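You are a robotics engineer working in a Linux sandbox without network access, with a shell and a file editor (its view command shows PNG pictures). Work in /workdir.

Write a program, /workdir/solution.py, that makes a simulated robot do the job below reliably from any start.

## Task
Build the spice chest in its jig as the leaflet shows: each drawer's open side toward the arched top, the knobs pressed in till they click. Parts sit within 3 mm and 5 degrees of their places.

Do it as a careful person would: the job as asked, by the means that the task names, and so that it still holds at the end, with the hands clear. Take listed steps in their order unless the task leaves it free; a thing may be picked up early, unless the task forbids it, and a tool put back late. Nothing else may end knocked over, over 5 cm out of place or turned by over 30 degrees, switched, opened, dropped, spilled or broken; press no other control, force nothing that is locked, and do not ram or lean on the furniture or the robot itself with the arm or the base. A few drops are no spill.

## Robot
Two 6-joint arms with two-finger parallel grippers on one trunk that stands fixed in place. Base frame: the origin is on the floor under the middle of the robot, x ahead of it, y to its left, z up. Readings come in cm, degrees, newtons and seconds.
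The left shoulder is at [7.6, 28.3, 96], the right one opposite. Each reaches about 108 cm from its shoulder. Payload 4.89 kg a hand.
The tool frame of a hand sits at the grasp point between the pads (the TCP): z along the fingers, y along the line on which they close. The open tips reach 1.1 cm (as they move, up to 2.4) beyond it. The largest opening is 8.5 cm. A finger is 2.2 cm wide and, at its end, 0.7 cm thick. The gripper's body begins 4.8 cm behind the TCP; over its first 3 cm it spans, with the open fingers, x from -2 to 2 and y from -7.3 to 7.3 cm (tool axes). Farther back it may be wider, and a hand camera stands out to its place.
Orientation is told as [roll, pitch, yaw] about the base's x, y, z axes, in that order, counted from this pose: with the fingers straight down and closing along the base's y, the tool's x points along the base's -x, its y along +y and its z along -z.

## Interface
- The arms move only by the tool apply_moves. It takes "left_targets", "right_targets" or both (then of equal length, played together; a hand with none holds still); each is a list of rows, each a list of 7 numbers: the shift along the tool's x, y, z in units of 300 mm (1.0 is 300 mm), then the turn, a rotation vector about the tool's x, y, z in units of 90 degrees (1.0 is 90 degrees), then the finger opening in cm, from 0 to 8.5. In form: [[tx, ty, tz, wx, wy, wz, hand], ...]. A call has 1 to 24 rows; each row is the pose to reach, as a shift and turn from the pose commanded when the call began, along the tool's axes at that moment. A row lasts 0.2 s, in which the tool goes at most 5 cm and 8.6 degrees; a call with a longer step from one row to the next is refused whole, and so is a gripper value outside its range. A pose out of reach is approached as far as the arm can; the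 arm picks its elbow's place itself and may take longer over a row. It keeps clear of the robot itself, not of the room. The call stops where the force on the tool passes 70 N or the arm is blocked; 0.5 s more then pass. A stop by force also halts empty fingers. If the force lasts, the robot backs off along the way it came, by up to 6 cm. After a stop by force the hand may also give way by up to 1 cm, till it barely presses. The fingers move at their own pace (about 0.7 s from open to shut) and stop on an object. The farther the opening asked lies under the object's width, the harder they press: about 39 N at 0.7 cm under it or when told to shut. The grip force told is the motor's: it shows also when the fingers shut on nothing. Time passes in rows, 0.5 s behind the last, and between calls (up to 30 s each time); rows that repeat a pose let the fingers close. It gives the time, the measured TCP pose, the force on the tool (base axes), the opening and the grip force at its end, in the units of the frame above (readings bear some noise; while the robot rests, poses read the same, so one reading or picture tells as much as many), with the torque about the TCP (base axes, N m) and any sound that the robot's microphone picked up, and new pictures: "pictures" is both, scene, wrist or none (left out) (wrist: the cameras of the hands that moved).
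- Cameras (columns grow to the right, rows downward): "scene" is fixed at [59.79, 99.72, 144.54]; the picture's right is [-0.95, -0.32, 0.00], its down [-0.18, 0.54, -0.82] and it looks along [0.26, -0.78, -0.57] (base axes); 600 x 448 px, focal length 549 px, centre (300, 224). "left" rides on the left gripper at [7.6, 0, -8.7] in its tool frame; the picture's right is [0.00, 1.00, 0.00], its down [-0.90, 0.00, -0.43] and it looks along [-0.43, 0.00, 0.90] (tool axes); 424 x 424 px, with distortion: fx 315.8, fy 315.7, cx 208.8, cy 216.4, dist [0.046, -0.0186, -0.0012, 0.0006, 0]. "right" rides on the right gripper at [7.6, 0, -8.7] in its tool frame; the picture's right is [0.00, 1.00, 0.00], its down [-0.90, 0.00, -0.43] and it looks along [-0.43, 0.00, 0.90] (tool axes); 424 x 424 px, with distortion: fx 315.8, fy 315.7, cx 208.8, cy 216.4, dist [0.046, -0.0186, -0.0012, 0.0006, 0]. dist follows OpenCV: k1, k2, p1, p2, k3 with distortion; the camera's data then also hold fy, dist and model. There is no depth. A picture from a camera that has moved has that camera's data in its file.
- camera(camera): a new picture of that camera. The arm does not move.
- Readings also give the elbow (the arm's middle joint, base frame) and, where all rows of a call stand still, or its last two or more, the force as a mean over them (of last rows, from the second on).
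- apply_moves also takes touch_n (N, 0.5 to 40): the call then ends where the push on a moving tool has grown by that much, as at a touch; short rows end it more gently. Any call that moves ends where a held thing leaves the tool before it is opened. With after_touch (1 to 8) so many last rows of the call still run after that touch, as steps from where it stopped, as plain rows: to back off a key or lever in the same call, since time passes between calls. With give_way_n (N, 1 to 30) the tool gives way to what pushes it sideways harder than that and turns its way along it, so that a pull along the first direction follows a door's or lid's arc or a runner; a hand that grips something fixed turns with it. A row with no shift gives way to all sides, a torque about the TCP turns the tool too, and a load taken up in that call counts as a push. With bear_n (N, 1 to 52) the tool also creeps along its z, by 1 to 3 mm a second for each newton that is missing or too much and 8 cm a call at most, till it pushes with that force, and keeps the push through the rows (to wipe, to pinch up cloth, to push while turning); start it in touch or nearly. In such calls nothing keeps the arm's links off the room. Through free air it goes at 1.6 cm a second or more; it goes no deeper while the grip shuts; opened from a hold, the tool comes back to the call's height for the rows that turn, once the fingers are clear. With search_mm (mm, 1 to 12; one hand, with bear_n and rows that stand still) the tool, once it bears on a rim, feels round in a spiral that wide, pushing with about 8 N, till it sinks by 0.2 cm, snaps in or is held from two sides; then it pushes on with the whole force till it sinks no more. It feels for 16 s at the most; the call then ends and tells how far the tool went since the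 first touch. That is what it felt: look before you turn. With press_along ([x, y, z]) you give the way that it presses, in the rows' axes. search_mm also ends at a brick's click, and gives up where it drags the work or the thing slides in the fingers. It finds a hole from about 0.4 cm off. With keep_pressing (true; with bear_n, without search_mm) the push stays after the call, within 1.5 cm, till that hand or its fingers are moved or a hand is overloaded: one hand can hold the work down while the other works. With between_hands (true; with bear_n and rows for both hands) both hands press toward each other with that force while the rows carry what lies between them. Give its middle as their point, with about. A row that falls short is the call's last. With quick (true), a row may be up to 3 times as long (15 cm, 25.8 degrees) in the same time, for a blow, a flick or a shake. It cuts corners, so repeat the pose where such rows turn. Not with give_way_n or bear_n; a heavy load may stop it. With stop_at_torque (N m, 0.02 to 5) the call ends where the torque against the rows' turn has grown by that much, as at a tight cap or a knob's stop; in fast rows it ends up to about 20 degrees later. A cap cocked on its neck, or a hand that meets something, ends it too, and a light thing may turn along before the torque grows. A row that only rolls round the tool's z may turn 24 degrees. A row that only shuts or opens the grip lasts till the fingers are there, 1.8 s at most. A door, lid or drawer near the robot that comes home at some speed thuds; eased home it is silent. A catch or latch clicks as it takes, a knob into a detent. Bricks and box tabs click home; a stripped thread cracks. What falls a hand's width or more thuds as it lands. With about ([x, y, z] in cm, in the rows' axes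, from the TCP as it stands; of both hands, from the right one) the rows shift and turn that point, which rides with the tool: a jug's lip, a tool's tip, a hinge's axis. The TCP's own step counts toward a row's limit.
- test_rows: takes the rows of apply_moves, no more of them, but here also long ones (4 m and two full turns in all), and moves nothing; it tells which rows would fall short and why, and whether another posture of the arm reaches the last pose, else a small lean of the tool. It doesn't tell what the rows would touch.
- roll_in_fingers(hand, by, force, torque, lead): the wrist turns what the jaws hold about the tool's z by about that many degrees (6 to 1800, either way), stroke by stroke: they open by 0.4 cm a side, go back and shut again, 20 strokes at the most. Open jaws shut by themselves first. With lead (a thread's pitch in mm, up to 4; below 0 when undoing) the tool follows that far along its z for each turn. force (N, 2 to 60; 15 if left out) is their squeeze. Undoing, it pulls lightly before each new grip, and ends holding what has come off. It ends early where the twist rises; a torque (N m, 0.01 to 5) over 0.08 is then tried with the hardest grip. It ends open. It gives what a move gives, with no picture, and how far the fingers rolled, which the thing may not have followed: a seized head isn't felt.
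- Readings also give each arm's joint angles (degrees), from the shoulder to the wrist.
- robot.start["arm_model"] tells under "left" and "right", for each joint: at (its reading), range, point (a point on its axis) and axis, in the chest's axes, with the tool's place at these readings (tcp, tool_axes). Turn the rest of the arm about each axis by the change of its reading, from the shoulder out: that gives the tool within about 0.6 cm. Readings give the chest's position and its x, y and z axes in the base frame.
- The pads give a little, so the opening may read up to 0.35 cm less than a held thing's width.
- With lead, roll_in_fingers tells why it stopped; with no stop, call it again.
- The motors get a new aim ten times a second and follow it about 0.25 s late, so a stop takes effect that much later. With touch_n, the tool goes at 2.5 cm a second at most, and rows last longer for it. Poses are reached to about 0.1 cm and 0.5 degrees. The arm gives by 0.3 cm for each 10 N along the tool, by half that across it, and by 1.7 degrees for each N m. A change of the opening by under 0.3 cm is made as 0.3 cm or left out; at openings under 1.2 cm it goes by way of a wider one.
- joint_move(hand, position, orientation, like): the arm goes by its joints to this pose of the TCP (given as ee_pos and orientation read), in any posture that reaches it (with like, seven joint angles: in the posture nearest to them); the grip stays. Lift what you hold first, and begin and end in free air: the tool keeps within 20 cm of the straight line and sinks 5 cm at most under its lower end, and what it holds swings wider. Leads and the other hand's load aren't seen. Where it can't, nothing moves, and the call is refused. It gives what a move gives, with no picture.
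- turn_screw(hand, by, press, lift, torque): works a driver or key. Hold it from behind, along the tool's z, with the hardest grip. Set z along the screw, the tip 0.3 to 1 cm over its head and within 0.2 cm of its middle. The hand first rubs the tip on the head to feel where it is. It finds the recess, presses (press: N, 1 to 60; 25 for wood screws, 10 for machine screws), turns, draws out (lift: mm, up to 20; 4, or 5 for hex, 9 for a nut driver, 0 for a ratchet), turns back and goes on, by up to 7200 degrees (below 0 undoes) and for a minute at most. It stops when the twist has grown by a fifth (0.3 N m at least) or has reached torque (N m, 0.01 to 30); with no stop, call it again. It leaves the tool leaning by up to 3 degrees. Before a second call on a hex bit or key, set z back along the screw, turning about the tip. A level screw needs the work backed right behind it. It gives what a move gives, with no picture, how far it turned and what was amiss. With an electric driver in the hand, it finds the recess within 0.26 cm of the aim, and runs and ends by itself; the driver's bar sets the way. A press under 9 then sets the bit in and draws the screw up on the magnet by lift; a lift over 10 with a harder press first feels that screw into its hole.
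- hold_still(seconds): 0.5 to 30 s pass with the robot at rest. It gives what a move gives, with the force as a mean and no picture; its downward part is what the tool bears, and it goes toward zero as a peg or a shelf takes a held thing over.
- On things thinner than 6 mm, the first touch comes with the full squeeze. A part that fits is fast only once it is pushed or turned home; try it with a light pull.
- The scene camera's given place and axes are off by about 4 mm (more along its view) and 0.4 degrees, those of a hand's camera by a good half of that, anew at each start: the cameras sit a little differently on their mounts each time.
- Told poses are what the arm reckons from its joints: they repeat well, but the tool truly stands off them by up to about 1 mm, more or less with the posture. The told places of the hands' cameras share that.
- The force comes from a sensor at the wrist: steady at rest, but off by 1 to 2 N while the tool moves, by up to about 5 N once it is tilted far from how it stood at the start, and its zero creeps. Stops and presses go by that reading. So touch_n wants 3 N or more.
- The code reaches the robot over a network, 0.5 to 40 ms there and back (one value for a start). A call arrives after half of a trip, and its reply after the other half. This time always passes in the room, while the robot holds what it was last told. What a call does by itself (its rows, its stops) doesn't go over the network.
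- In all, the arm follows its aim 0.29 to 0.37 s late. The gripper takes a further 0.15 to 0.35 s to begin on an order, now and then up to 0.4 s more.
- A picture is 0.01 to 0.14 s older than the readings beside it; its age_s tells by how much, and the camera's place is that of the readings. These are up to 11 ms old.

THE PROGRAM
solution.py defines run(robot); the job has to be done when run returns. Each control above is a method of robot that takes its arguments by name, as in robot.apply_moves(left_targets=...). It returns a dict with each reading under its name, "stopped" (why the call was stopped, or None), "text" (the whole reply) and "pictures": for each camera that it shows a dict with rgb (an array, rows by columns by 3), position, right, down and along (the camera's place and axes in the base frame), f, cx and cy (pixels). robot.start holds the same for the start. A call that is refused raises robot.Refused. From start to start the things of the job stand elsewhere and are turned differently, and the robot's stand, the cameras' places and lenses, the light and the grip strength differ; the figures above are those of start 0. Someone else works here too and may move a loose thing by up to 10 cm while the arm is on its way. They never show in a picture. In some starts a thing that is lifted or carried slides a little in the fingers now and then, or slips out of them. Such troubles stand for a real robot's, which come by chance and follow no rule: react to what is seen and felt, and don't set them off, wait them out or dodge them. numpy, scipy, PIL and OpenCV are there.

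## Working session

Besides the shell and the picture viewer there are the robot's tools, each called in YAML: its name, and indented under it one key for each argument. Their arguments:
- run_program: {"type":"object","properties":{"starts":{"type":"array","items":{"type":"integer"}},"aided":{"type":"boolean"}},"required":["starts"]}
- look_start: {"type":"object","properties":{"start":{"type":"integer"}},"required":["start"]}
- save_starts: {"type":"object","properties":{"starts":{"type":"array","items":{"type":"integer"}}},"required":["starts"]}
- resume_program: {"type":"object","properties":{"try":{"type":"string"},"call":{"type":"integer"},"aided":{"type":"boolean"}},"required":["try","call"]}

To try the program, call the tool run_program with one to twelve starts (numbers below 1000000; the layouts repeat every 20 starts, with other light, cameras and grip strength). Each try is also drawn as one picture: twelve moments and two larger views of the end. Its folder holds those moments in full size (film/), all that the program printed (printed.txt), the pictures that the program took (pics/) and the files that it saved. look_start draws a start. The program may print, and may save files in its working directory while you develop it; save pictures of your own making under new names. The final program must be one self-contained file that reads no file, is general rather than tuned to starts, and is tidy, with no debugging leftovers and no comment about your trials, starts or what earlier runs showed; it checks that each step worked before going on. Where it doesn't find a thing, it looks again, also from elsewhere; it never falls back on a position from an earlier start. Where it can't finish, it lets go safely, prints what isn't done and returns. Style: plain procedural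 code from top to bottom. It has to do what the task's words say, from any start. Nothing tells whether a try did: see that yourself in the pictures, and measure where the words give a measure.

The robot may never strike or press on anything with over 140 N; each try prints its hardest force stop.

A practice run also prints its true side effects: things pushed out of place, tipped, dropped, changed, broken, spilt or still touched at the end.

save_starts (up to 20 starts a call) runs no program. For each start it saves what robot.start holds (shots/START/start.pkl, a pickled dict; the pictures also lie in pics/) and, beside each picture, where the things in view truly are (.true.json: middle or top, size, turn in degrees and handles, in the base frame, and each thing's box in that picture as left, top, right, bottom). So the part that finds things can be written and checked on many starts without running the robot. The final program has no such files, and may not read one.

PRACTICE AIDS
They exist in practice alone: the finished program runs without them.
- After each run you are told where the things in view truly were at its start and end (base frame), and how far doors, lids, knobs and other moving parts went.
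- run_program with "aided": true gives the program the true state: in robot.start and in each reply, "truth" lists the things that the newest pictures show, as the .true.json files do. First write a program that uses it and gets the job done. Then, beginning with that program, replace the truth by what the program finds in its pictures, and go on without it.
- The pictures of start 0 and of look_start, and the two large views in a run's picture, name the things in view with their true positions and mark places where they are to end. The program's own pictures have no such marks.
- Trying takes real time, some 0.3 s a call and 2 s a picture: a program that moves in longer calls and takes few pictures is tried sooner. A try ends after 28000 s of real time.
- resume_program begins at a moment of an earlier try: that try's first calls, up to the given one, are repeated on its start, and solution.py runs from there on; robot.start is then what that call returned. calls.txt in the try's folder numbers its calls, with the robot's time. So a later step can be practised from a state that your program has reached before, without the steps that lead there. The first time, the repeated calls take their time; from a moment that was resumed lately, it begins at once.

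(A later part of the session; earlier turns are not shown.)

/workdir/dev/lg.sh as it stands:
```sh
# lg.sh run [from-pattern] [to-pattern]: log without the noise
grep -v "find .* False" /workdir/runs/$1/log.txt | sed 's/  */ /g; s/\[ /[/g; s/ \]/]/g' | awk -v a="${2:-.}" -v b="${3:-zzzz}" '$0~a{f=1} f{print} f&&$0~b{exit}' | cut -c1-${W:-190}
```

```bash
cd /workdir/dev; sed -n 248,270p p8_steps.py; cat p6b_loose.py; cat dbg.py drop.py stop.py res.py safe.py rep.py
```

```text
    target = carry(lifted(seat, entry + 0.4) @ part["hull"][0], (0, 0, -part["hull"][1][2]))
    side = -1 if watcher == "left" else 1
    best = {"knob": 50, "drawer": 40}.get(kind, 65 if abs(seat[0, 0]) > 0.7 else 15)
    yaws = side * np.array(sorted(range(-20, 101, 10), key=lambda yaw: abs(yaw - best)))
    screens = hand_boxes(booked[1], part["width"])
    for some in (yaws[:5], yaws):
        view = look_at(watcher, target, 21.0 if kind == "knob" else 28.0, some, (58, 50, 42) if kind == "knob" else (50, 42, 58), booked=booked, screens=screens)
        if view:
            return [view]
    return []


def against_chest(kind, pose):
    """A part as it shows in front of the chest."""
    return make(kind, pose, {"drawer": BRIGHT, "knob": DARK}.get(kind, EITHER))


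def entry_of(kind):
    """How far above its seat a part meets its guides."""
    return {"side": 0.7, "knob": 0.9}.get(kind, CHEST_HEIGHT)


def set_in(hand):
# ---------------------------------------------------------------- finding loose parts

KIT = {"block": 1, "drawer": 6, "knob": 6}


def make(kind, pose, *against):
    return board(kind, pose, *against) if kind in BOARDS else {"drawer": drawer, "knob": knob, "block": block}[kind](pose, *against)


def rests(kind):
    """The ways in which a part lies on level ground, in groups of one height, the usual one first."""
    if kind == "knob":
        return [(1.2, [shift(z=max(KNOB @ (-np.cos(tilt), np.sin(tilt)))) @ turn(Y, np.degrees(tilt)) for tilt in np.radians([90, 74, 0, 180, 115, 142])])]
    if kind == "block":
        return [(BLOCK[2], [shift(z=BLOCK[2])])]
    if kind == "drawer":
        x, y, z = DRAWER[0], DRAWER[1], DRAWER[2] / 2
        groups = ((z, [np.eye(4), turn(X, 180)]), (y, [turn(X, 90), turn(X, -90)]), (x, [turn(Y, 90), turn(Y, -90)]))
        return [(2 * half, [shift(z=half) @ way @ shift(z=z) for way in ways]) for half, ways in groups]
    _, half, height = BOARDS[kind]
    return [(2 * half, [shift(z=half) @ turn(X, way) @ shift(z=height / 2) for way in (90, -90)])]


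def loose(kind=None):
    return [thing for thing in S["things"] if "place" not in thing and kind in (None, thing["kind"])]


def ground(points):
    """The height of whatever lies under these points: the bench, a level fixture, the block or the chest's frame."""
    heights = np.full(points.shape[:-1], BENCH)
    chest = [box((-END_X - 0.5, -SIDE_Y - 0.5, 0), (END_X + 0.5, SIDE_Y + 0.5, CHEST_HEIGHT), S["back"]["pose"])] * (len(S["placed"]) >= len(RACK_ORDER))
    for pose, half in [*(b for name, b in S["fixtures"].items() if name != "unseen"), *map(hull_of, loose("block")), *chest]:
        if pose[2, 2] > 0.999:
            over = np.all(np.abs(carry(inverse(pose), points)[..., :2]) < half[:2], -1)
            heights[over] = np.maximum(heights[over], pose[2, 3] + half[2])
    return heights


def around(thing):
    """All else that may screen the thing from a camera."""
    fixtures = {"pose": np.eye(4), "boxes": [b for name, b in S["fixtures"].items() if name in ("leaflet", "rack")]}
    return [fixtures, S["back"]] + [other if other["kind"] in BOARDS else dict(other, boxes=[other["hull"]])
                                    for other in S["things"] if other is not thing]


def spun(thing, degrees):
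    """The thing's pose turned about the upright through its middle, or through a knob's head."""
    pivot = shift(*(thing["pose"] if thing["kind"] == "knob" else hull_of(thing)[0])[:3, 3])
    return pivot @ turn(Z, degrees) @ inverse(pivot) @ thing["pose"]


def refit(views, thing, far=0.6, turns=(-8, -4, 0, 4, 8), least=40, good=0.57):
    """Fits a loose thing to the pictures near where it is thought to lie. Returns whether it is there."""
    others, before = around(thing), thing["pose"]
    search(views, thing, others, [spun(thing, degrees) for degrees in turns], (far * X, far * Y), 0.15)
    height, tilt = (0.05, 0.3) if len(views) < 2 else (0.15, 1.0)
    tilt = 8.0 if thing["kind"] == "knob" else tilt
    thing["spread"] = spread(0.5, 0.5, height, tilt, tilt, 6.0, inverse(thing["pose"]))
    fit(views, [thing], (3, 2, 1.5), others, loose=0.1 * len(views))
    if thing["score"] > good and thing["seen"] > least:
        return True
    thing["pose"] = before
    return False


def opens(views, thing, normal, inner, outer, limit):
    """Votes on whether a face has an opening, in which its inner points look darker than its outer ones."""
    votes, points = 0, carry(thing["pose"], [inner, outer])
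    for view in views:
        seen, pixels = visible(view, points, boxes_of(around(thing)))
        if seen.all(0).sum() > 3 and unit(camera_pose(view)[:3, 3] - points[0].mean(0)) @ thing["pose"][:3, :3] @ normal > 0.27:
            inside, outside = sample(view["rgb"], pixels[:, seen.all(0)])[..., 2] + 1.0
            votes += 1 if np.median(inside / outside) < limit else -1
    return votes


def orient(views, thing):
    """Turns a drawer's pose so that its hole and its open side are where they show, and notes the axis still in doubt."""
    _, y, height = DRAWER
    votes = sum(end * opens(views, thing, end * Z, circle(0, 0, z, 0.1), circle(0, 0, z, 0.9), 0.75) for end, z in ((1, 0), (-1, -height)))
    if votes < 0:
        thing["pose"] = thing["pose"] @ shift(z=-height) @ turn(Y, 180)
    if votes == 0 and thing.get("doubt", 2) == 2:
        thing["doubt"] = 2
        return
    strips = {side: [[(x, side * y, z) for x in np.linspace(-2.4, 2.4, 9)] for z in (-1.7, -0.7)] for side in (1, -1)}
    votes = sum(side * opens(views, thing, side * Y, *strips[side], 0.83) for side in strips)
    thing["pose"] = thing["pose"] @ turn(Z, 180 * (votes < 0))
    thing["doubt"] = None if votes or thing.get("doubt", 2) is None else 1


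def overlap(thing, other):
    """Whether the two would stand in one another."""
    a, b = ((body["pose"] if body["kind"] == "knob" else hull_of(body)[0])[:3, 3] for body in (thing, other))
    return any(np.all(np.abs(carry(inverse(middle), point)) < half + 0.3) for point, (middle, half) in ((a, hull_of(other)), (b, hull_of(thing))))


def find_loose(views, kind):
    """Adds the things of this kind that show in the pictures and are not known yet."""
    radius, far, grain, yaws = {"knob": (0.8, 0.8, 0.2, range(0, 360, 15)), "drawer": (2.2, 2.4, 0.4, range(0, 180, 10))}.get(
        kind, (3.2, 4.0, 0.5, range(0, 180, 4)))
    points = map_points(0.0)
    floor = ground(points)
    screens = [S["fixtures"]["leaflet"]] + [hull_of(thing) for thing in S["things"] if thing["kind"] != kind]
    steps = np.arange(-4.5, 4.6, MAP_STEP)
    away = np.hypot(*np.meshgrid(steps, steps))
    disc, ring = (part / part.sum() for part in (away < radius + 0.1, (away > 3.0) & (away < 4.5)))
    for height, ways in rests(kind):
        cuts = [level_map(views, kind, floor + part * height, screens) > 0 for part in ((1.0,) if kind == "knob" else (1.0, 0.6, 0.2))]
        level = np.mean(cuts, 0, np.float32) * cuts[0] * (points[..., 0] > 60)
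        level = cv2.GaussianBlur(cv2.filter2D(level, -1, disc - ring * (kind == "knob")), (0, 0), 0.8 * radius)
        for _ in range(16):
            for known in loose():
                middle, half = hull_of(known)
                if known["kind"] == kind or kind == "drawer":
                    over = np.abs(carry(inverse(middle), points + middle[2, 3] * Z)) - half
                    level[np.all(over < 0.6 * radius, -1)] = -1
            i, j = np.unravel_index(np.argmax(level), level.shape)
            if level[i, j] < 0.45 or not missing(kind):
                break
            level[np.linalg.norm(points - points[i, j], axis=2) < 1.4 * radius] = -1
            spot = shift(*points[i, j, :2], floor[i, j])
            seeing = [view for view in views if visible(view, lifted(spot, height)[None, :3, 3])[0][0]]
            thing = make(kind, spot)
            others = around(thing)
            poses = [spot @ turn(Z, yaw) @ way for way in ways[:None if kind == "knob" else 1] for yaw in yaws[:1 if kind == "knob" and abs(way[2, 2]) > 0.9 else None]]
            search(seeing, thing, others, poses, (far * X, far * Y), grain)
            if kind != "knob":
                search(seeing, thing, others, [spun(thing, yaw) for yaw in (-4, -2, 0, 2, 4)], (0.3 * X, 0.3 * Y), 0.15)
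            if kind == "drawer":
                orient(seeing, thing)
            found = refit(seeing, thing, 0.15, (0,), 40 if kind == "knob" else 100, 0.57 if len(seeing) > 1 else 0.68)
            dbg("find", kind, found, thing["score"], thing["seen"], len(seeing), thing["pose"][:3, 3], heading(thing["pose"]), thing["pose"][2, 2])  #DBG
            taken = S["things"] + (S["phantoms"] if found and thing["score"] < 0.78 else [])
            if found and not any(overlap(thing, known) for known in taken):
                S["things"].append(thing)


def update(views):
    """Brings what is known of the loose things up to date with these pictures."""
    for thing in loose():
        if thing["kind"] in KIT:
            seeing = [view for view in views if visible(view, hull_of(thing)[0][None, :3, 3], boxes_of(around(thing)))[0][0]]
            if seeing and not refit(seeing, thing) and thing["seen"] > 60:
                dbg("gone", thing["kind"], thing["pose"][:3, 3], thing["score"], thing["seen"])  #DBG
                forget(thing)
    for kind in KIT:
        if missing(kind):
            find_loose(views, kind)
    for thing in loose("drawer"):
        orient(views, thing)


def missing(kind):
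    return KIT.get(kind, RACK_ORDER.count(kind)) - sum(thing["kind"] == kind for thing in S["things"])


def forget(thing):
    S["things"] = [other for other in S["things"] if other is not thing]


def lose(part):
    if not any(part is held for held in S["held"].values()):
        forget(part)
        S["lost"].append(part)


def look_over(kinds):
    """Looks over the bench from one place after another, till all things of these kinds are found."""
    views = []
    for hand, x, y, yaw in (("right", -10, -8, 30), ("right", 10, -20, 30), ("right", 12, -42, -10), ("right", -8, -42, -10),
                            ("left", -12, 8, -30), ("right", 20, -30, 0), ("left", -4, -25, -50), ("right", 0, -30, 60),
                            ("right", 4, -40, -50), ("left", 8, 5, -20), ("left", 0, 35, 0), ("right", 0, 0, 45)):
        x, y, yaw = (x, y, yaw) + S["dice"].normal(size=3) * (2, 2, 8) * min(S["mishaps"], 4)
        view = look_at(hand, carry(S["back"]["pose"], (x, y, 0)), 42.0, (yaw,), (30, 40, 50) if len(views) < 4 else (15, 28, 40, 50))
        views += [view] if view else []
        if len(views) >= 4:
            update(views[-4:])
            if not any(missing(kind) for kind in kinds):
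                break


def find_again(views, part):
    """Finds the part afresh in the pictures; what was known of it stays only if it fits better. None if it doesn't show."""
    forget(part)
    known, middle = list(S["things"]), hull_of(part)[0][:3, 3]
    update(views)
    fresh = [thing for thing in loose(part["kind"]) if not any(thing is old for old in known)]
    if refit(views, part) and all(part["score"] > thing["score"] + 0.05 for thing in S["things"] if overlap(part, thing) and thing["kind"] == part["kind"]):
        for thing in fresh:
            if overlap(part, thing):
                forget(thing)
        S["things"].append(part)
        if part["kind"] == "drawer":
            orient(views, part)
        return part
    return min(fresh, key=lambda thing: np.linalg.norm(hull_of(thing)[0][:3, 3] - middle), default=None)


def inspect(part):
    """Takes close pictures of the part till they settle how it lies, and returns it as found."""
    middle, kind = hull_of(part)[0][:3, 3], part["kind"]
    views, found = [], None
    for _ in range(4):
        axis = part["pose"][:3, 2 if kind == "knob" or found and part["doubt"] == 2 else 1]
        if kind == "knob":
            wish = (lambda sight: 2 * abs(sight[2] - 0.65) + abs(sight @ axis)) if views else (lambda sight: 2 * (1 - sight[2]))
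        else:
            wish = lambda sight: 3 * max(0.0, 0.6 - abs(sight @ axis)) + 2 * abs(sight[2] - 0.75)
        view = look_closely(middle, wish, views, [hull_of(thing) for thing in S["things"] if thing is not part])
        if view is None:
            break
        views.append(view)
        found = find_again(views, part)
        if found:
            part = found
            if np.linalg.norm(hull_of(part)[0][:3, 3] - middle) > 4.0:
                middle, views = hull_of(part)[0][:3, 3], []
            elif len(views) > 1 if kind == "knob" else part["doubt"] is None:
                break
        elif len(views) > 1:
            break
    if not found:
        S["phantoms"].append(part)
        lose(part)
        raise Trouble(f"the {kind} was not made out where it lay")
    return part
import pickle, time
np.set_printoptions(precision=2,suppress=True,linewidth=200)
_n=[0]
_log=open('log.txt','w')
def dbg(*a):
    def f(x):
        if isinstance(x,(float,np.floating)): return f'{x:.2f}'
        if isinstance(x,(list,tuple)): return '('+' '.join(map(f,x))+')'
        return str(x)
    print(f"{S['reading']['time']:.0f}s p{_n[0]}",*map(f,a),flush=True,file=_log)
def keep(view,picture):
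    _n[0]+=1
    p=dict(picture); p['hand']=view['name']; p['tools']={k:tool_pose(k) for k in OTHER}; p['open']={k:opening(k) for k in OTHER}
    p['mount']=dict(S['mount']); p['things']=[(t['kind'],t['pose']) for t in S['things']]; p['back']=S['back']['pose'] if 'back' in S else None
    pickle.dump(p,open(f'v{_n[0]:03d}.pkl','wb')); view['n']=_n[0]
def checkpoint(name):
    pickle.dump({k:v for k,v in S.items() if k not in('robot','reading')},open(f'state_{name}.pkl','wb'))
    dbg('CHECKPOINT',name)
def restore(robot,f):
    S.update(pickle.load(open(f,'rb'))); S['robot']=robot; S['reading']=robot.start
def attempt0(step,*a):
    for k in range(4):
        try: return step(*a)
        except Trouble as t:
            dbg('TROUBLE',t,S['reading']['stopped'])
            if any(p is not None for p in S['held'].values()): raise
    raise Trouble('gave up')
# dev only: lets parts fall at chosen moments, so that the recovery can be practised
_play=play
_D={'rows':0}
def _plan_drop():
    rng=np.random.default_rng(int(abs(S['robot'].start['left_ee_pos'][0]*1000+S['robot'].start['right_ee_pos'][1]*100))+SALT)
    return [(int(rng.choice(p)), int(rng.integers(*DROP_ROWS))) for p in DROP_PARTS]
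def play(hand,poses,**o):
    if 'plan' not in _D: _D['plan']=_plan_drop(); dbg('DROP PLAN',_D['plan'])
    part=S['held'][hand]
    moving=apart(poses[-1],S['command'][hand])[0]>0.5
    if part is None or not _D['plan'] or len(S['placed'])<_D['plan'][0][0] or not moving: return _play(hand,poses,**o)
    r=_D['plan'][0][1]
    if _D['rows']+len(poses)<=r:
        _D['rows']+=len(poses); return _play(hand,poses,**o)
    n=max(0,r-_D['rows']); _D['plan'].pop(0); _D['rows']=0
    poses=(poses+poses[-1:]*4)[:n+4]; w=opening(hand)+0.5
    if len(poses)>24: _play(hand,poses[:-24]); poses=poses[-24:]
    steps=[inverse(S['command'][hand])@p for p in poses]
    rows=[[*(s[:3,3]/30),*(rotvec(s)/90),min(8.5,w) if i>=len(steps)-4 else 0.0] for i,s in enumerate(steps)]
    S['reading']=S['robot'].apply_moves(**{hand+'_targets':np.array(rows).tolist()}); S['command'][hand]=poses[-1]
    part['pose']=tool_pose(hand)@inverse(part['grasp'])
    dbg('DROPPED',part['kind'],S['reading'].get('heard'),tool_pose(hand)[:3,3])
    raise Trouble('a part slipped out of the fingers')
_seek=seek
def seek(part):
    _D['k']=_D.get('k',0)+1; checkpoint('lost%d'%_D['k'])
    return _seek(part)
SALT=11; DROP_PARTS=[(0,1),(2,3),(3,4),(4,5,6)]; DROP_ROWS=(5,50)
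_next=next_step
def next_step():
    return _next() or len(S['placed'])>=7 and all(p['sure'] for p in S['placed'].values())
def look_at_chest(): return True
def next_step():
    return len(S['placed'])>=7 and all(p['sure'] for p in S['placed'].values()) or _next()
# dev only: goes on from a saved state with a lost part, till that part is placed
def run(robot):
    restore(robot,RES); S.setdefault('phantoms',[])
    for hand in OTHER: S['command'][hand]=tool_pose(hand); S['grip'][hand]=min(8.5,opening(hand))
    if not S['lost']: lose(min(loose(open_places()[0]),key=lambda p:min(np.linalg.norm(p['pose'][:3,3]-tool_pose(h)[:3,3]) for h in OTHER)))
    n=len(S['placed'])+MORE
    try: keep_at(lambda: next_step() or len(S['placed'])>=n and all(p['sure'] for p in S['placed'].values())); dbg('DONE')
    except Trouble as t: dbg('GAVE UP',t)
_run=run
def run(robot):
    try: _run(robot)
    except BaseException as e:
        import traceback
        dbg('CRASH',repr(e)); traceback.print_exc(file=open('tb.txt','w'))
exec(open('/workdir/dev/sim.py').read())
def dbg(*a):
    def f(x):
        if isinstance(x,(float,np.floating)): return f'{x:.2f}'
        if isinstance(x,(list,tuple)): return '('+' '.join(map(f,x))+')'
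        return str(x)
    if not QUIET[0]: print(*map(f,a))
QUIET=[False]
def state(r,s,name):
    S.clear(); S.update(phantoms=[],lost=[],views=[],mishaps=0,dice=np.random.default_rng(0)); S.update(pickle.load(open(f'/workdir/runs/{r}_start{s}/state_{name}.pkl','rb')))
def vw(r,s,n): return load(f'/workdir/runs/{r}_start{s}/v{n:03d}.pkl')
def crop(v,bodies,pt,half=45,sc=4):
    im=draw(v,bodies,sc); c=423-project(v,np.array([pt]))[0]; x,y=np.clip(c,half,424-half).astype(int)
    return im[(y-half)*sc:(y+half)*sc,(x-half)*sc:(x+half)*sc]
def pose_reading(v):
    r={}
    for h in OTHER:
        T=v['p']['tools'][h]; r[h+'_ee_pos']=T[:3,3]; r[h+'_orientation']=Rotation.from_matrix((T@DOWN)[:3,:3]).as_euler('xyz',degrees=True); r[h+'_grip_width']=v['p']['open'][h]
        S['command'][h]=T; S['grip'][h]=v['p']['open'][h]
    S['reading']=r
def held_from(v,kind,hand,against):
    T=v['p']['tools'][hand]
    p=min([p for k,p in v['p']['things'] if k==kind],key=lambda p:np.linalg.norm(p[:3,3]-T[:3,3]))
    part=make(kind,p,against); part['grasp']=inverse(p)@T; S['held'][hand]=part; return part
```

```bash
cd /workdir/dev; cat p1_core.py p2_vision.py
```

```text
import contextlib
import itertools

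import cv2
import numpy as np
from scipy.linalg import block_diag
from scipy.optimize import linear_sum_assignment
from scipy.spatial.transform import Rotation

# Units are cm, degrees and newtons. A pose is a 4 x 4 matrix in the base frame.

# ---------------------------------------------------------------- poses

X, Y, Z = np.eye(3)
DOWN = np.diag([-1.0, 1.0, -1.0, 1.0])
S = {}


class Trouble(Exception):
    """A step that cannot be carried out as things stand."""


def unit(v):
    return np.asarray(v, float) / np.linalg.norm(v)


def shift(x=0.0, y=0.0, z=0.0):
    pose = np.eye(4)
    pose[:3, 3] = x, y, z
    return pose


def turn(axis, degrees=1.0):
    pose = np.eye(4)
    pose[:3, :3] = Rotation.from_rotvec(np.asarray(axis, float) * degrees, degrees=True).as_matrix()
    return pose


def inverse(pose):
    back = np.eye(4)
    back[:3, :3] = pose[:3, :3].T
    back[:3, 3] = -pose[:3, :3].T @ pose[:3, 3]
    return back


def carry(pose, points):
    return np.asarray(points, float) @ pose[:3, :3].T + pose[:3, 3]


def rotvec(pose):
    return Rotation.from_matrix(pose[:3, :3]).as_rotvec(degrees=True)


def twist(step):
    return shift(*step[:3]) @ turn(np.degrees(step[3:]))


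def untwist(pose):
    return np.r_[pose[:3, 3], np.radians(rotvec(pose))]


def heading(pose):
    return np.degrees(np.arctan2(pose[1, 0], pose[0, 0]))


def wrap(degrees):
    return (degrees + 180.0) % 360.0 - 180.0


def apart(a, b):
    """Distance and angle between two poses."""
    return np.linalg.norm(a[:3, 3] - b[:3, 3]), np.linalg.norm(rotvec(inverse(a) @ b))


def lifted(pose, height):
    return shift(z=height) @ pose


def upward(tool):
    """The steepest way up that runs along the pads."""
    return unit(Z - tool[2, 1] * tool[:3, 1])


# ---------------------------------------------------------------- arm kinematics

UPPER_ARM, FOREARM, WRIST_SIDE, WRIST_OUT, TOOL_LENGTH = 42.5, 39.2, 13.4, 10.0, 24.2
INWARD = {"left": -1.0, "right": 1.0}
OTHER = {"left": "right", "right": "left"}


def joints_of(hand, tool, least_bend=12.0):
    """Joint angles (swing, shoulder, elbow, pitch, side lean, spin) for a tool pose, or None."""
    along = tool[:3, 2]
    wrist = tool[:3, 3] - TOOL_LENGTH * along - S["shoulder"][hand]
    far = np.hypot(wrist[0], wrist[1])
    if far < 25.0:
        return None
    swing = np.arctan2(wrist[1], wrist[0]) - np.arcsin(INWARD[hand] * WRIST_SIDE / far)
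    out = np.array([np.cos(swing), np.sin(swing), 0.0])
    side = np.array([-out[1], out[0], 0.0])
    pitch = np.arctan2(along @ out, -along[2])
    lean = np.arcsin(np.clip(along @ side, -1, 1))
    axis = np.cos(pitch) * out + np.sin(pitch) * Z
    a, b = wrist @ out - WRIST_OUT * np.cos(pitch), wrist[2] - WRIST_OUT * np.sin(pitch)
    cosine = (a * a + b * b - UPPER_ARM ** 2 - FOREARM ** 2) / (2 * UPPER_ARM * FOREARM)
    if not -0.85 < cosine < np.cos(np.radians(least_bend)):
        return None
    elbow = np.arccos(cosine)
    shoulder = np.arctan2(a, b) - np.arctan2(FOREARM * np.sin(elbow), UPPER_ARM + FOREARM * cosine)
    spin = np.arctan2(-(tool[:3, 1] @ axis), -(tool[:3, 0] @ axis))
    joints = np.degrees([swing, shoulder, elbow, pitch, lean, spin])
    return joints if abs(joints[4]) < 68.0 and abs(joints[5]) < 172.0 else None


def arm_points(hand, joints):
    """The tool pose and the arm's joint centres for these joint angles."""
    swing, shoulder, elbow, pitch, lean, spin = np.radians(joints)
    out = np.array([np.cos(swing), np.sin(swing), 0.0])
    side = np.array([-out[1], out[0], 0.0])
    knee = S["shoulder"][hand] + UPPER_ARM * (np.sin(shoulder) * out + np.cos(shoulder) * Z)
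    end = knee + FOREARM * (np.sin(shoulder + elbow) * out + np.cos(shoulder + elbow) * Z)
    axis = np.cos(pitch) * out + np.sin(pitch) * Z
    first = end + INWARD[hand] * WRIST_SIDE * side
    wrist = first + WRIST_OUT * axis
    along = np.cos(lean) * (np.sin(pitch) * out - np.cos(pitch) * Z) + np.sin(lean) * side
    across = np.cross(axis, along)
    tool = np.eye(4)
    tool[:3, 0] = -np.cos(spin) * axis - np.sin(spin) * across
    tool[:3, 1] = np.cos(spin) * across - np.sin(spin) * axis
    tool[:3, 2] = along
    tool[:3, 3] = wrist + TOOL_LENGTH * along
    return tool, (knee, end, first, wrist)


# ---------------------------------------------------------------- moving

def begin(robot):
    S.update(robot=robot, reading=robot.start, command={}, grip={}, shoulder={}, fixtures={}, things=[], placed={}, lost=[],
             phantoms=[], views=[], heard="", mishaps=0, dice=np.random.default_rng(0),
             held={hand: None for hand in OTHER}, mount={hand: np.eye(4) for hand in OTHER},
             bench={hand: (0, np.full(3, 170.0)) for hand in OTHER})
    for hand in OTHER:
        S["shoulder"][hand] = np.add(robot.start["chest position"], robot.start["arm_model"][hand]["point"][0])
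        S["command"][hand] = tool_pose(hand)
        S["grip"][hand] = min(8.5, robot.start[hand + "_grip_width"])


def tool_pose(hand):
    pose = shift(*S["reading"][hand + "_ee_pos"])
    pose[:3, :3] = Rotation.from_euler("xyz", S["reading"][hand + "_orientation"], degrees=True).as_matrix()
    return pose @ DOWN


def opening(hand):
    return S["reading"][hand + "_grip_width"]


def force(hand):
    return np.array(S["reading"].get(hand + "_mean force") or S["reading"][hand + "_wrist_force"], float)


def torque(hand):
    return np.array(S["reading"][hand + "_wrist_torque"], float)


def play(hand, poses, **options):
    """Runs the tool through the poses, one to a row. Returns why it was stopped, or None."""
    for first in range(0, len(poses), 24):
        part = poses[first:first + 24]
        steps = [inverse(S["command"][hand]) @ pose for pose in part]
        rows = [[*(step[:3, 3] / 30.0), *(rotvec(step) / 90.0), S["grip"][hand]] for step in steps]
        S["reading"] = S["robot"].apply_moves(**{hand + "_targets": np.array(rows).tolist()}, **options)
        S["heard"] += S["reading"].get("heard") or ""
        if S["reading"].get("heard") or "left the tool" in str(S["reading"]["stopped"]): dbg("EVENT", S["reading"].get("heard"), S["reading"]["stopped"], tool_pose(hand)[:3, 3], opening(hand))  #DBG
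        if S["held"][hand] is not None:
            S["held"][hand]["pose"] = tool_pose(hand) @ inverse(S["held"][hand]["grasp"])
        if S["reading"]["stopped"] or "bear_n" in options or "give_way_n" in options:
            S["command"][hand] = tool_pose(hand)
            if S["held"][hand] and "left the tool" in (S["reading"]["stopped"] or ""):
                raise Trouble("a part slipped out of the fingers")
            return S["reading"]["stopped"]
        S["command"][hand] = part[-1]
    return None


def line(start, goal, step=3.0):
    """Poses along the straight way between two poses."""
    distance, angle = apart(start, goal)
    count = max(1, int(np.ceil(max(distance / step, angle / 7.0))))
    spin = rotvec(inverse(start) @ goal)
    poses = []
    for part in np.arange(1, count + 1) / count:
        pose = start @ turn(spin, part)
        pose[:3, 3] = start[:3, 3] + part * (goal[:3, 3] - start[:3, 3])
        poses.append(pose)
    return poses


def between(start, goal, hand, parts, straight):
    """Poses at these parts of the way on which all joints turn evenly. If straight, the grasp point keeps to the straight line."""
    first, last = joints_of(hand, start, 0.0), joints_of(hand, goal, 0.0)
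    poses = np.array([arm_points(hand, first + part * (last - first))[0] for part in parts])
    if straight:
        poses[:, :3, 3] = start[:3, 3] + np.outer(parts, goal[:3, 3] - start[:3, 3])
    return list(poses)


def sweep(hand, start, goal, straight):
    """The rows of such a way, eased at both ends; None if it is out of reach."""
    if joints_of(hand, start, 0.0) is None or joints_of(hand, goal, 0.0) is None:
        return None
    probes = between(start, goal, hand, np.linspace(0, 1, 13), straight)
    joints = [joints_of(hand, pose, 0.0) for pose in probes]
    if straight and (any(angles is None for angles in joints) or np.abs(np.diff(joints, axis=0)).max() > 45.0):
        return None
    need = max(max(distance / 4.0, angle / 7.5) for distance, angle in map(apart, probes, probes[1:])) * 12
    speeds = np.array([0.35, 0.7] + [1.0] * max(0, int(np.ceil(need - 2.1))) + [0.7, 0.35])
    return between(start, goal, hand, np.cumsum(speeds)[:-1] / speeds.sum(), straight) + [goal]


def settle(hand, poses, **options):
    """Plays a way and lets the arm come to rest. The reckoned command is drawn a little toward the reading."""
    stopped = play(hand, poses + poses[-1:] * 2, **options)
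    if not stopped and max(np.divide(apart(tool_pose(hand), poses[-1]), (0.25, 0.7))) > 1:
        stopped = play(hand, poses[-1:] * 4)
    off = untwist(inverse(S["command"][hand]) @ tool_pose(hand))
    if np.linalg.norm(off[:3]) < 0.5:
        S["command"][hand] = S["command"][hand] @ twist(0.25 * off)
    return stopped


def set_grip(hand, width):
    S["grip"][hand] = float(np.clip(width, 0.0, 8.5))
    if play(hand, [S["command"][hand]] * 3):
        play(hand, [S["command"][hand]] * 3)


# ---------------------------------------------------------------- cameras

def make_view(name, picture):
    """A picture with its lens and its camera's told pose (x right, y down, z along the view)."""
    told = shift(*picture["position"])
    told[:3, :3] = Rotation.from_matrix(np.array([picture[k] for k in ("right", "down", "along")]).T).as_matrix()
    return {"name": name, "rgb": np.asarray(picture["rgb"], np.float32), "told": told, "nudge": np.eye(4),
            "lens": np.array([[picture["f"], 0, picture["cx"] - 0.5],
                              [0, picture.get("fy", picture["f"]), picture["cy"] - 0.5], [0, 0, 1.0]]),
            "dist": np.array(picture.get("dist", np.zeros(5)), float), "blockers": [], "slopes": {}}


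def camera_pose(view):
    return view["told"] @ view["nudge"] @ S["mount"][view["name"]]


def to_pixels(view, local):
    """Pixel places of points that are given in the camera's own axes."""
    depth = np.maximum(local[..., 2], 1e-3)
    x, y = np.clip(local[..., 0] / depth, -1.6, 1.6), np.clip(local[..., 1] / depth, -1.6, 1.6)
    k1, k2, p1, p2, k3 = view["dist"]
    r2 = x * x + y * y
    bend = 1 + r2 * (k1 + r2 * (k2 + r2 * k3))
    u = x * bend + 2 * p1 * x * y + p2 * (r2 + 2 * x * x)
    v = y * bend + p1 * (r2 + 2 * y * y) + 2 * p2 * x * y
    lens = view["lens"]
    return np.stack([lens[0, 0] * u + lens[0, 2], lens[1, 1] * v + lens[1, 2]], -1)


def project(view, points):
    return to_pixels(view, carry(inverse(camera_pose(view)), points))


def rays(view, pixels):
    flat = cv2.undistortPoints(np.asarray(pixels, float).reshape(-1, 1, 2), view["lens"], view["dist"]).reshape(-1, 2)
    return np.c_[flat, np.ones(len(flat))] @ camera_pose(view)[:3, :3].T


def on_level(view, pixels, height):
    """Where the pixels' rays meet a level plane."""
    origin, ways = camera_pose(view)[:3, 3], rays(view, pixels)
    return origin + ways * ((height - origin[2]) / np.minimum(ways[:, 2], -1e-3))[:, None]


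def sample(image, pixels):
    pixels = np.asarray(pixels, np.float32)
    x = np.clip(pixels[..., 0], 0, image.shape[1] - 1.001)
    y = np.clip(pixels[..., 1], 0, image.shape[0] - 1.001)
    i, j = y.astype(int), x.astype(int)
    a, b = y - i, x - j
    if image.ndim == 3:
        a, b = a[..., None], b[..., None]
    return (image[i, j] * (1 - b) + image[i, j + 1] * b) * (1 - a) + (image[i + 1, j] * (1 - b) + image[i + 1, j + 1] * b) * a
```

```bash
cd /workdir/dev; cat p5_plan.py; W=170 sh lg.sh 042_start62 "DROPPED" "DONE" | head -90
```

```text
# ---------------------------------------------------------------- keeping clear

def hand_balls(width):
    """Balls (x, y, z, radius) that wrap the gripper, in its own axes."""
    tip, pad = tip_reach(width), width / 2
    finger = [(x, pad + 0.35, tip - 0.35, 0.35) for x in (-0.7, 0, 0.7)] + [(x, pad + 0.35, tip, 0) for x in (-1.1, 1.1)]
    finger += [(x, pad + 0.65, tip - back, 0.65) for x in (-0.5, 0.5) for back in (1.2, 2.0, 2.8, 3.6)]
    finger += [(x, pad + 1.6, tip - 5.2, 1.5) for x in (-0.6, 0.6)]
    finger += [(0, (pad + 2.3) * (1 - part) + 6.0 * part, (tip - 5.2) * (1 - part) - 8.0 * part, 1.7) for part in (0.3, 0.65, 1)]
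    balls = finger + [(x, -y, z, r) for x, y, z, r in finger] + [(0, y, -7.0, 2.4) for y in (-2.5, 0, 2.5)]
    balls += [(x, y, -11.4, 2.0) for x, y, _ in circle(0, 0, 0, 2.3, 6)]
    balls += [(8.2, 0, -10.0, 2.4), (5.5, 0, -11.5, 1.3), (-4.4, 0, -9.6, 2.3), (-4.4, 0, -11.5, 2.3)]
    return np.array(balls + [(0, 0, z, 4.6) for z in (-14.5, -18.0, -21.0, -24.2, -27.0)])


def arm_balls(hand, tool, width, least_bend=0.0):
    joints = joints_of(hand, tool, least_bend)
    if joints is None:
        return None
    knee, end, first, wrist = arm_points(hand, joints)[1]
    links = [knee + (end - knee) * part for part in np.linspace(0, 1, 9)]
    links += [end + (first - end) * part for part in (-0.15, 0.35, 0.7)]
    links += [first + (wrist - first) * part for part in (-0.3, 0.1, 0.5)]
    balls = hand_balls(width)
    return np.vstack([np.c_[carry(tool, balls[:, :3]), balls[:, 3]], np.c_[links, np.full(len(links), 5.2)]])


def hull_of(thing, margin=0.0):
    return thing["pose"] @ thing["hull"][0], thing["hull"][1] + margin


def obstacles(hand, skip=(), booked=()):
    """What this arm has to keep clear of: boxes, and the other arm as it stands and in the booked poses."""
    skip = [*skip, S["held"][hand]]
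    boxes = [b for name, b in S["fixtures"].items() if not any(name == s for s in skip if isinstance(s, str))]
    boxes += [hull_of(thing, 0.0 if thing["kind"] in BOARDS or "place" in thing else 0.2)
              for thing in S["things"] if not any(thing is s for s in skip)]
    other = [arm_balls(OTHER[hand], pose, S["grip"][OTHER[hand]]) for pose in (S["command"][OTHER[hand]], *booked)]
    other = np.vstack([balls for balls in other if balls is not None] + [[0, 0, -100, 0]])
    return np.array([inverse(pose) for pose, _ in boxes]), np.array([half for _, half in boxes]), other


def box_gaps(points, backs, halves):
    """The distance of each point from the nearest box, negative inside it."""
    over = np.abs(points @ backs[:, :3, :3].transpose(0, 2, 1) + backs[:, None, :3, 3]) - halves[:, None]
    return (np.linalg.norm(np.maximum(over, 0), axis=2) + np.minimum(over.max(2), 0)).min(0)


def ball_gap(balls, others):
    return (np.linalg.norm(balls[:, None, :3] - others[:, :3], axis=2) - balls[:, 3:] - others[:, 3]).min()


def clearance(hand, tool, width, room, load=None, least_bend=0.0, ignore_other=False):
    """The arm's least distance from anything in this pose; far below zero where it is out of reach."""
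    balls = arm_balls(hand, tool, width, least_bend)
    if balls is None:
        return -99.0
    if load is not None:
        balls = np.vstack([balls, np.c_[carry(tool, load), np.full(len(load), 0.8)]])
    backs, halves, other = room
    least = (box_gaps(balls[:, :3], backs, halves) - balls[:, 3]).min()
    return least if ignore_other else min(least, ball_gap(balls, other) - 2.5)


def load_points(hand):
    """Points over what the hand holds, in the tool's axes, also as it would hang after sliding a little."""
    part = S["held"][hand]
    if part is None:
        return None
    middle, half = part["hull"]
    grid = itertools.product(*[np.linspace(-h, h, max(2, int(h * 1.2) + 1)) for h in half])
    grid = np.array(list(grid))
    return carry(inverse(part["grasp"]) @ middle, np.vstack([grid, grid - min(2.0, 0.55 * half[2]) * part["pose"][2, :3]]))


def drawn_back(hand, pose, height):
    """The pose raised by that much, and brought in toward the shoulder as far as the reach demands."""
    inward = unit((S["shoulder"][hand] - pose[:3, 3]) * (1, 1, 0))
    for back in np.arange(0, 12.0, 0.2):
        raised = shift(*(inward * back + height * Z)) @ pose
        if joints_of(hand, raised, 10.0) is not None:
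            return raised
    return pose


def exposure(points):
    """How easily a part that falls from these points gets off the bench or out of reach."""
    return np.exp((np.abs(points[..., 0] - S["back"]["pose"][0, 3]) - 25.0) / (0.8 * (points[..., 2] - BENCH)))


def peril(stops):
    """The exposure of a part that is carried through these poses, summed over the rows."""
    return sum((max(np.divide(apart(a, b), (4.0, 7.5))) + 2) * np.mean(0.03 + exposure(np.linspace(a[:3, 3], b[:3, 3], 5)))
               for a, b in zip(stops, stops[1:]))


def through(start, stops, goal):
    """The start, the stops and the goal, less the stops that add nothing."""
    kept = [start]
    for pose in stops:
        if all(max(np.divide(apart(pose, other), (0.5, 2.0))) > 1 for other in (kept[-1], goal)):
            kept.append(pose)
    return kept + [goal]


def routes(hand, start, goal):
    """Ways from the start to the goal as (straight, poses on the way). A part is carried low and away from the edge if it can be."""
    top, direct, roundabout, carried = max(start[2, 3], goal[2, 3]), [[]], [], []
    for height in (0, 3, 7, 12, 18, 25):
        ups = [drawn_back(hand, pose, top + height - pose[2, 3]) for pose in (start, goal)]
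        direct += [ups[:1], ups[1:], ups]
    for height in (6, 14):
        escapes = [start @ shift(z=-8.0), shift(y=-10.0 * INWARD[hand]) @ start, shift(x=-10.0) @ start]
        roundabout += [[escape, drawn_back(hand, escape, height), drawn_back(hand, goal, height)] for escape in escapes]
        roundabout += [[drawn_back(hand, start, height), rest_pose(hand, 62.0, 35.0), drawn_back(hand, goal, height)]]
    if S["held"][hand] and S["held"][hand]["kind"] not in BOARDS:
        spots = carry(S["back"]["pose"], [(x, y, 0) for x in (-15, -8, 0) for y in (-27, -19, -6, 6, 19, 27)])[:, :2]
        for first, last in itertools.product(*[[drawn_back(hand, pose, height) for height in (0, 3)] for pose in (start, goal)]):
            for spot, turning in itertools.product(spots, range(1, 5)):
                points = [first[:3, 3], (*spot, first[2, 3]), (*spot, first[2, 3]), (*spot, last[2, 3]), last[:3, 3]]
                carried.append([shift(*point - pose[:3, 3]) @ pose for point, pose in zip(points, [start] * turning + [goal] * 4)])
    carried = sorted([through(start, stops, goal) for stops in carried + direct[:10] if S["held"][hand]], key=peril)
    return [(True, stops) for stops in carried] + [(False, through(start, stops, goal)) for stops in direct + roundabout]


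def way_to(hand, goal):
    """The rows of a free way to the goal, or None."""
    start, space, legs = S["command"][hand], (S["grip"][hand], obstacles(hand), load_points(hand)), {}
    need = min(0.5, *(clearance(hand, pose, *space) - 0.05 for pose in (start, goal)))
    if clearance(hand, goal, *space) < -0.3:
        return None
    for straight, stops in routes(hand, start, goal):
        poses = []
        for a, b in zip(stops, stops[1:]):
            key = straight, a.tobytes(), b.tobytes()
            if key not in legs:
                leg = clearance(hand, b, *space) >= need and sweep(hand, a, b, straight)
                legs[key] = leg and all(clearance(hand, pose, *space) >= need for pose in leg) and leg
            if not legs[key]:
                break
            poses += legs[key]
        else:
            if S["held"][hand]: dbg("carry", S["held"][hand]["kind"], straight, [stop[:3, 3].round().astype(int) for stop in stops], len(poses), peril(stops), len(legs))  #DBG
            return poses
    return None


def rest_pose(hand, x=52.0, y=50.0):
    return shift(x, -INWARD[hand] * y, 104.0) @ DOWN


def travel(hand, goal):
    """Brings the hand to the pose through free air; the other arm gives way if it has to."""
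    way, balls = way_to(hand, goal), arm_balls(hand, goal, S["grip"][hand])
    if balls is not None and S["held"][OTHER[hand]] is None and (way is None or ball_gap(balls, obstacles(hand)[2]) < 4.0):
        retreat = way_to(OTHER[hand], rest_pose(OTHER[hand]))
        if retreat is not None:
            settle(OTHER[hand], retreat)
            way = way_to(hand, goal)
    if way is None:
        raise Trouble(f"the {hand} arm has no free way")
    stopped = settle(hand, way)
    if stopped or apart(tool_pose(hand), goal)[0] > 1.0:
        raise Trouble(f"the {hand} arm stopped on its way: {stopped}")


# ---------------------------------------------------------------- looking

LENS = shift(7.55, 0.0, -8.73) @ turn(Y, -25.47) @ turn(Z, 90.0)


def look(name):
    picture = S["robot"].camera(camera=name)["pictures"][name]
    view = make_view(name, picture)
    for hand in OTHER:
        view["blockers"] += hand_boxes(tool_pose(hand), opening(hand))
    keep(view, picture)  #DBG
    return view


def eye_pose(target, distance, yaw, tilt, roll=0.0):
    """The tool pose whose camera looks at the target, leaning from straight down by tilt toward yaw."""
    stance = turn(Z, yaw) @ turn(X, roll) @ turn(Y, 25.47 - tilt) @ DOWN
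    camera = stance @ LENS
    return shift(*(np.asarray(target) - camera[:3, 2] * distance - camera[:3, 3])) @ stance


def look_from(hand, tools, target, booked=(), screens=()):
    """A picture of the target from the first of these tool poses that the arm can take, or None."""
    room = obstacles(hand, booked=booked)
    for tool in tools:
        if (clearance(hand, tool, 8.5, room, None, 20.0, not booked) > 1.0
                and not hidden((tool @ LENS)[:3, 3], np.array([target]), list(screens), 0.1)[0]):
            try:
                if S["grip"][hand] < 8.5:
                    set_grip(hand, 8.5)
                travel(hand, tool)
            except Trouble:
                continue
            return look(hand)
    return None


def look_at(hand, target, distance, yaws, tilts, rolls=(0,), booked=(), screens=()):
    choices = itertools.product((0, 4, 9), rolls, tilts, yaws)
    return look_from(hand, (eye_pose(target, distance + more, yaw, tilt, roll) for more, roll, tilt, yaw in choices), target, booked, screens)


def look_closely(target, wish, earlier, screens, distances=(20, 27, 36)):
    """A close picture from a new direction; wish gives the cost of each direction from the target to the camera."""
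    hand = min(OTHER, key=lambda hand: np.linalg.norm(target - S["shoulder"][hand]))
    options = []
    for turned, tilt, roll, distance in itertools.product(range(-90, 91, 15), range(10, 61, 10), (0, -20, 20, -35, 35), distances):
        tool = eye_pose(target, distance, bearing(hand, target) + turned, tilt, roll)
        sight = -(tool @ LENS)[:3, 2]
        alike = sum(max(0.0, -sight @ view["told"][:3, 2] - 0.8) for view in earlier)
        change = 0.3 * S["mishaps"] * S["dice"].random()
        options.append((wish(sight) + 5 * alike + change + abs(turned) / 400 + abs(roll) / 150 + distance / 25, tool))
    return look_from(hand, [tool for _, tool in sorted(options, key=lambda option: option[0])], target, screens=screens)


def bearing(hand, point):
    """The direction from the shoulder to a point."""
    way = np.asarray(point)[:2] - S["shoulder"][hand][:2]
    return np.degrees(np.arctan2(way[1], way[0]))


152s p25 DROPPED side None [74.59 33.27 91.75]
152s p25 TROUBLE a part slipped out of the fingers None
154s p25 LOST side 0.00 [74.59 33.27 91.75] [74.59 33.27 93.25]
161s p25 CHECKPOINT lost1
176s p28 PLACED side [0. -11.65] 0.00 0.00 [-0.15 -0. 0.] [0. 0. 0.]
176s p28 fallen side 0.94 780.00 [74.61 33.22 78.72] [0. 0. 1.] -62.73
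176s p28 seek side True 3
176s p28 grasp side tilt -16 offset 0 depth 1.50 flip 0 lean 0
194s p29 before pick side left 0.99 149.00 [-0.01 0.02 0.03] [-0.05 -0.02 -0.17]
200s p29 gripped 0.99 [0.43 -0.29 0.12] [0.08 0.01 0.] [0.01 -0. 0.05]
206s p29 lifted None 0.99 [0.12 -0.04 -0.58]
211s p29 carry side True ([75 33 92] [84 -10 99] [85 -11 87]) 19 5.77 7
220s p31 held 0.80 330.00 [-0.12 -0.13 -0.04] [-0.19 0.41 0.11] 0.80 0.80 ()
223s p33 held 0.69 327.00 [0.01 0.06 -0.03] [-0.15 -0.07 0.2] 0.74 0.74 ()
223s p33 aim off [-0.02 0.04 -0.01] [-0.14 0.05 0.25] seat [0. -11.65 7.2]
227s p33 probe 0 None [-0.55 -0.22 -0.23] -0.09 [-0. 0.03 0.01] [-0.14 0.05 0.25]
228s p33 down False [-0. 0.01 0.] [-0.61 -0.05 -0.08] [0.02 -0.11 0.03]
232s p35 PLACED side [0. -11.65] 0.84 365.00 [0.02 -0. -0.01] [0.35 -0.01 -0.16]
232s p35 CHECKPOINT 2
232s p35 grasp end tilt 28 offset 0 depth 0.30 flip 0 lean 0
239s p36 before pick end left 0.99 161.00 [0.05 -0.01 0.04] [-0.02 0.01 -0.]
245s p36 gripped 0.99 [-0.08 -0.04 -0.05] [0.02 0.05 -0.01] [0.04 -0.02 -0.04]
250s p36 lifted None 0.99 [-0.33 0.06 -1.11]
250s p36 carry end True ([92 42 92] [92 42 95] [91 1 95]) 17 5.26 3
257s p38 held 0.93 353.00 [0.04 0.04 0.04] [0.04 -0.05 -0.09] 0.94 0.94 ()
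260s p38 DROPPED end None [90.8 0.9 91.18]
260s p38 TROUBLE a part slipped out of the fingers None
262s p38 LOST end 0.00 [90.8 0.9 91.18] [90.76 0.94 91.52]
266s p38 CHECKPOINT lost2
286s p41 PLACED end [5.8 0.] 0.84 874.00 [-0.05 -0.02 -0.01] [0.26 -0.04 0.15]
286s p41 seek end True 3
300s p43 PLACED end [5.8 0.] 0.83 698.00 [-0.05 -0.12 -0.02] [0.09 0.01 0.06]
300s p43 CHECKPOINT 3
300s p43 grasp end tilt 0 offset 0 depth 1.00 flip 0 lean 0
307s p44 before pick end left 0.96 200.00 [-0.03 0.05 0.03] [0.06 0.02 0.03]
313s p44 gripped 0.99 [0.01 -0.12 0.27] [0.05 0.07 0.01] [-0.03 0.03 -0.07]
318s p44 lifted None 0.99 [0.03 -0.26 -0.97]
323s p44 carry end True ([85 39 92] [85 39 94] [79 1 94]) 16 3.81 3
332s p46 held 0.81 338.00 [0.03 -0. 0.06] [-0.04 -0.1 -0.11] 0.78 0.78 (0.40)
335s p48 held 0.81 366.00 [-0.02 0.01 -0.] [-0.14 0.02 -0.07] 0.80 0.80 (0.60)
335s p48 aim off [0. 0.08 -0.03] [-0.04 0.34 0.04] seat [-5.74 -0.02 7.2]
338s p48 DROPPED end None [79.2 0.93 89.66]
338s p48 TROUBLE a part slipped out of the fingers None
340s p48 LOST end 0.00 [79.19 0.93 89.66] [79.2 0.92 90.71]
343s p48 CHECKPOINT lost3
362s p51 PLACED end [-5.8 0.] 0.82 986.00 [-0.22 0.07 0.89] [-0.07 -2.85 0.15]
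362s p51 fallen end 0.83 998.00 [79.25 1.06 80.84] [0. 0.06 1.] -89.97
362s p51 seek end True 3
362s p51 grasp end tilt 0 offset 0 depth 1.50 flip 0 lean 0
391s p52 before pick end left 0.98 194.00 [-0. 0.04 0.02] [-0.11 -0.02 -0.01]
396s p52 gripped 0.99 [-0.51 -0.48 -0.04] [0.07 -0.04 0.02] [-0.02 -0.02 0.02]
402s p52 lifted None 0.99 [-0.07 -0.27 -3.52]
402s p52 carry end True ([79 1 93] [79 1 93]) 4 0.78 1
408s p54 held 0.82 343.00 [-0.01 -0.04 -0.] [-0.14 -0.13 -0.21] 0.83 0.83 (0.10 0.20 0.10)
411s p56 held 0.85 363.00 [0.04 0.08 -0.01] [-0.25 0.08 -0.08] 0.83 0.83 (0.20 0.10 0.10)
411s p56 aim off [0.04 0.02 -0.] [-0.15 -0.04 -0.1] seat [-5.72 0. 7.2]
415s p56 probe 0 None [0.13 -0.05 0.13] 0.00 [0.02 -0.04 0.02] [-0.15 -0.04 -0.1]
417s p58 held 0.83 332.00 [0.01 0. -0.03] [-0.17 -0.04 -0.06] 0.83 0.83 (0.40 0.50 0.10)
417s p58 inside False [0.03 -0.01 -0.05] [-0.07 -0.08 -0.08] [0.09 0.11 -0.08]
424s p58 down False [-0.06 0.06 0.06] [0.21 0.08 2.31] [-0.03 -0.19 0.]
428s p60 PLACED end [-5.8 0.] 0.86 432.00 [-0.08 0.07 0.02] [0.46 -0.04 0.12]
428s p60 CHECKPOINT 4
428s p60 grasp shelf tilt 0 offset 0 depth 1.50 flip 0 lean 0
433s p61 before pick shelf left 0.96 208.00 [-0.02 0.04 0.02] [-0.01 -0.01 0.05]
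439s p61 gripped 0.79 [0.19 -0.27 0.13] [0.05 0.01 0.02] [0.01 0.01 0.01]
442s p61 DROPPED shelf None [88.41 40.37 91.02]
442s p61 TROUBLE a part slipped out of the fingers None
444s p61 LOST shelf 0.00 [88.41 40.37 91.03] [88.42 40.37 92.53]
447s p61 CHECKPOINT lost4
462s p64 PLACED shelf [0. 0.] 0.00 0.00 [0.16 0.05 -0.] [0. -0. -0.]
462s p64 PLACED shelf [0. 0.] 0.00 0.00 [-0.16 -0.06 0.] [-0. 0. 0.07]
462s p64 fallen shelf 0.90 1065.00 [88.47 40.44 78.36] [-0. 0. 1.] -63.16
462s p64 seek shelf True 3
462s p64 grasp shelf tilt 0 offset 0 depth 1.50 flip 0 lean 0
489s p65 before pick shelf left 0.96 198.00 [-0.01 0.02 0.02] [-0.21 -0.05 -0.03]
495s p65 gripped 0.79 [-1.15 -1.2 0.22] [0.16 -0.04 0.06] [0.03 -0.03 0.03]
500s p65 lifted None 0.79 [-0.25 -0.76 -0.95]
500s p65 carry shelf True ([88 40 91] [88 40 93] [85 1 93]) 16 3.71 3
506s p67 held 0.74 393.00 [-0.07 -0.02 0.02] [-0.13 0.03 -0.15] 0.72 0.71 (0.60)
510s p69 held 0.71 416.00 [-0.02 -0.02 -0.01] [-0.21 0.02 -0.17] 0.71 0.71 (0.70 0.60)
510s p69 aim off [-0.01 0.08 0.07] [-0.11 -0.05 -0.09] seat [0.09 0.16 7.2]
514s p69 probe 0 None [-0.19 -0.13 0.06] 0.03 [-0.02 0.06 0.03] [-0.11 -0.05 -0.09]
515s p71 held 0.76 379.00 [0.02 0.01 -0.01] [-0.24 -0.03 -0.14] 0.75 0.75 (0.70)
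515s p71 inside False [0.01 0.07 0.02] [-0.14 -0.07 -0.06] [-0.42 0.26 0.18]
522s p71 down False [0.01 0.05 0.05] [-0.13 0.43 0.17] [-0.03 -0.01 -0.02]
526s p73 PLACED shelf [0. 0.] 0.94 435.00 [-0.14 0.12 0.] [1.18 0.01 0.05]
526s p73 CHECKPOINT 5
526s p73 grasp divider tilt 0 offset 2.85 depth 1.50 flip 0 lean 0
535s p74 before pick divider left 1.00 104.00 [0.09 -0.01 0.02] [-0.02 0.18 -0.02]
541s p74 gripped 0.79 [-0.07 -0.59 -0.11] [0.11 -0.04 0.01] [-0.05 -0.01 0.03]
```

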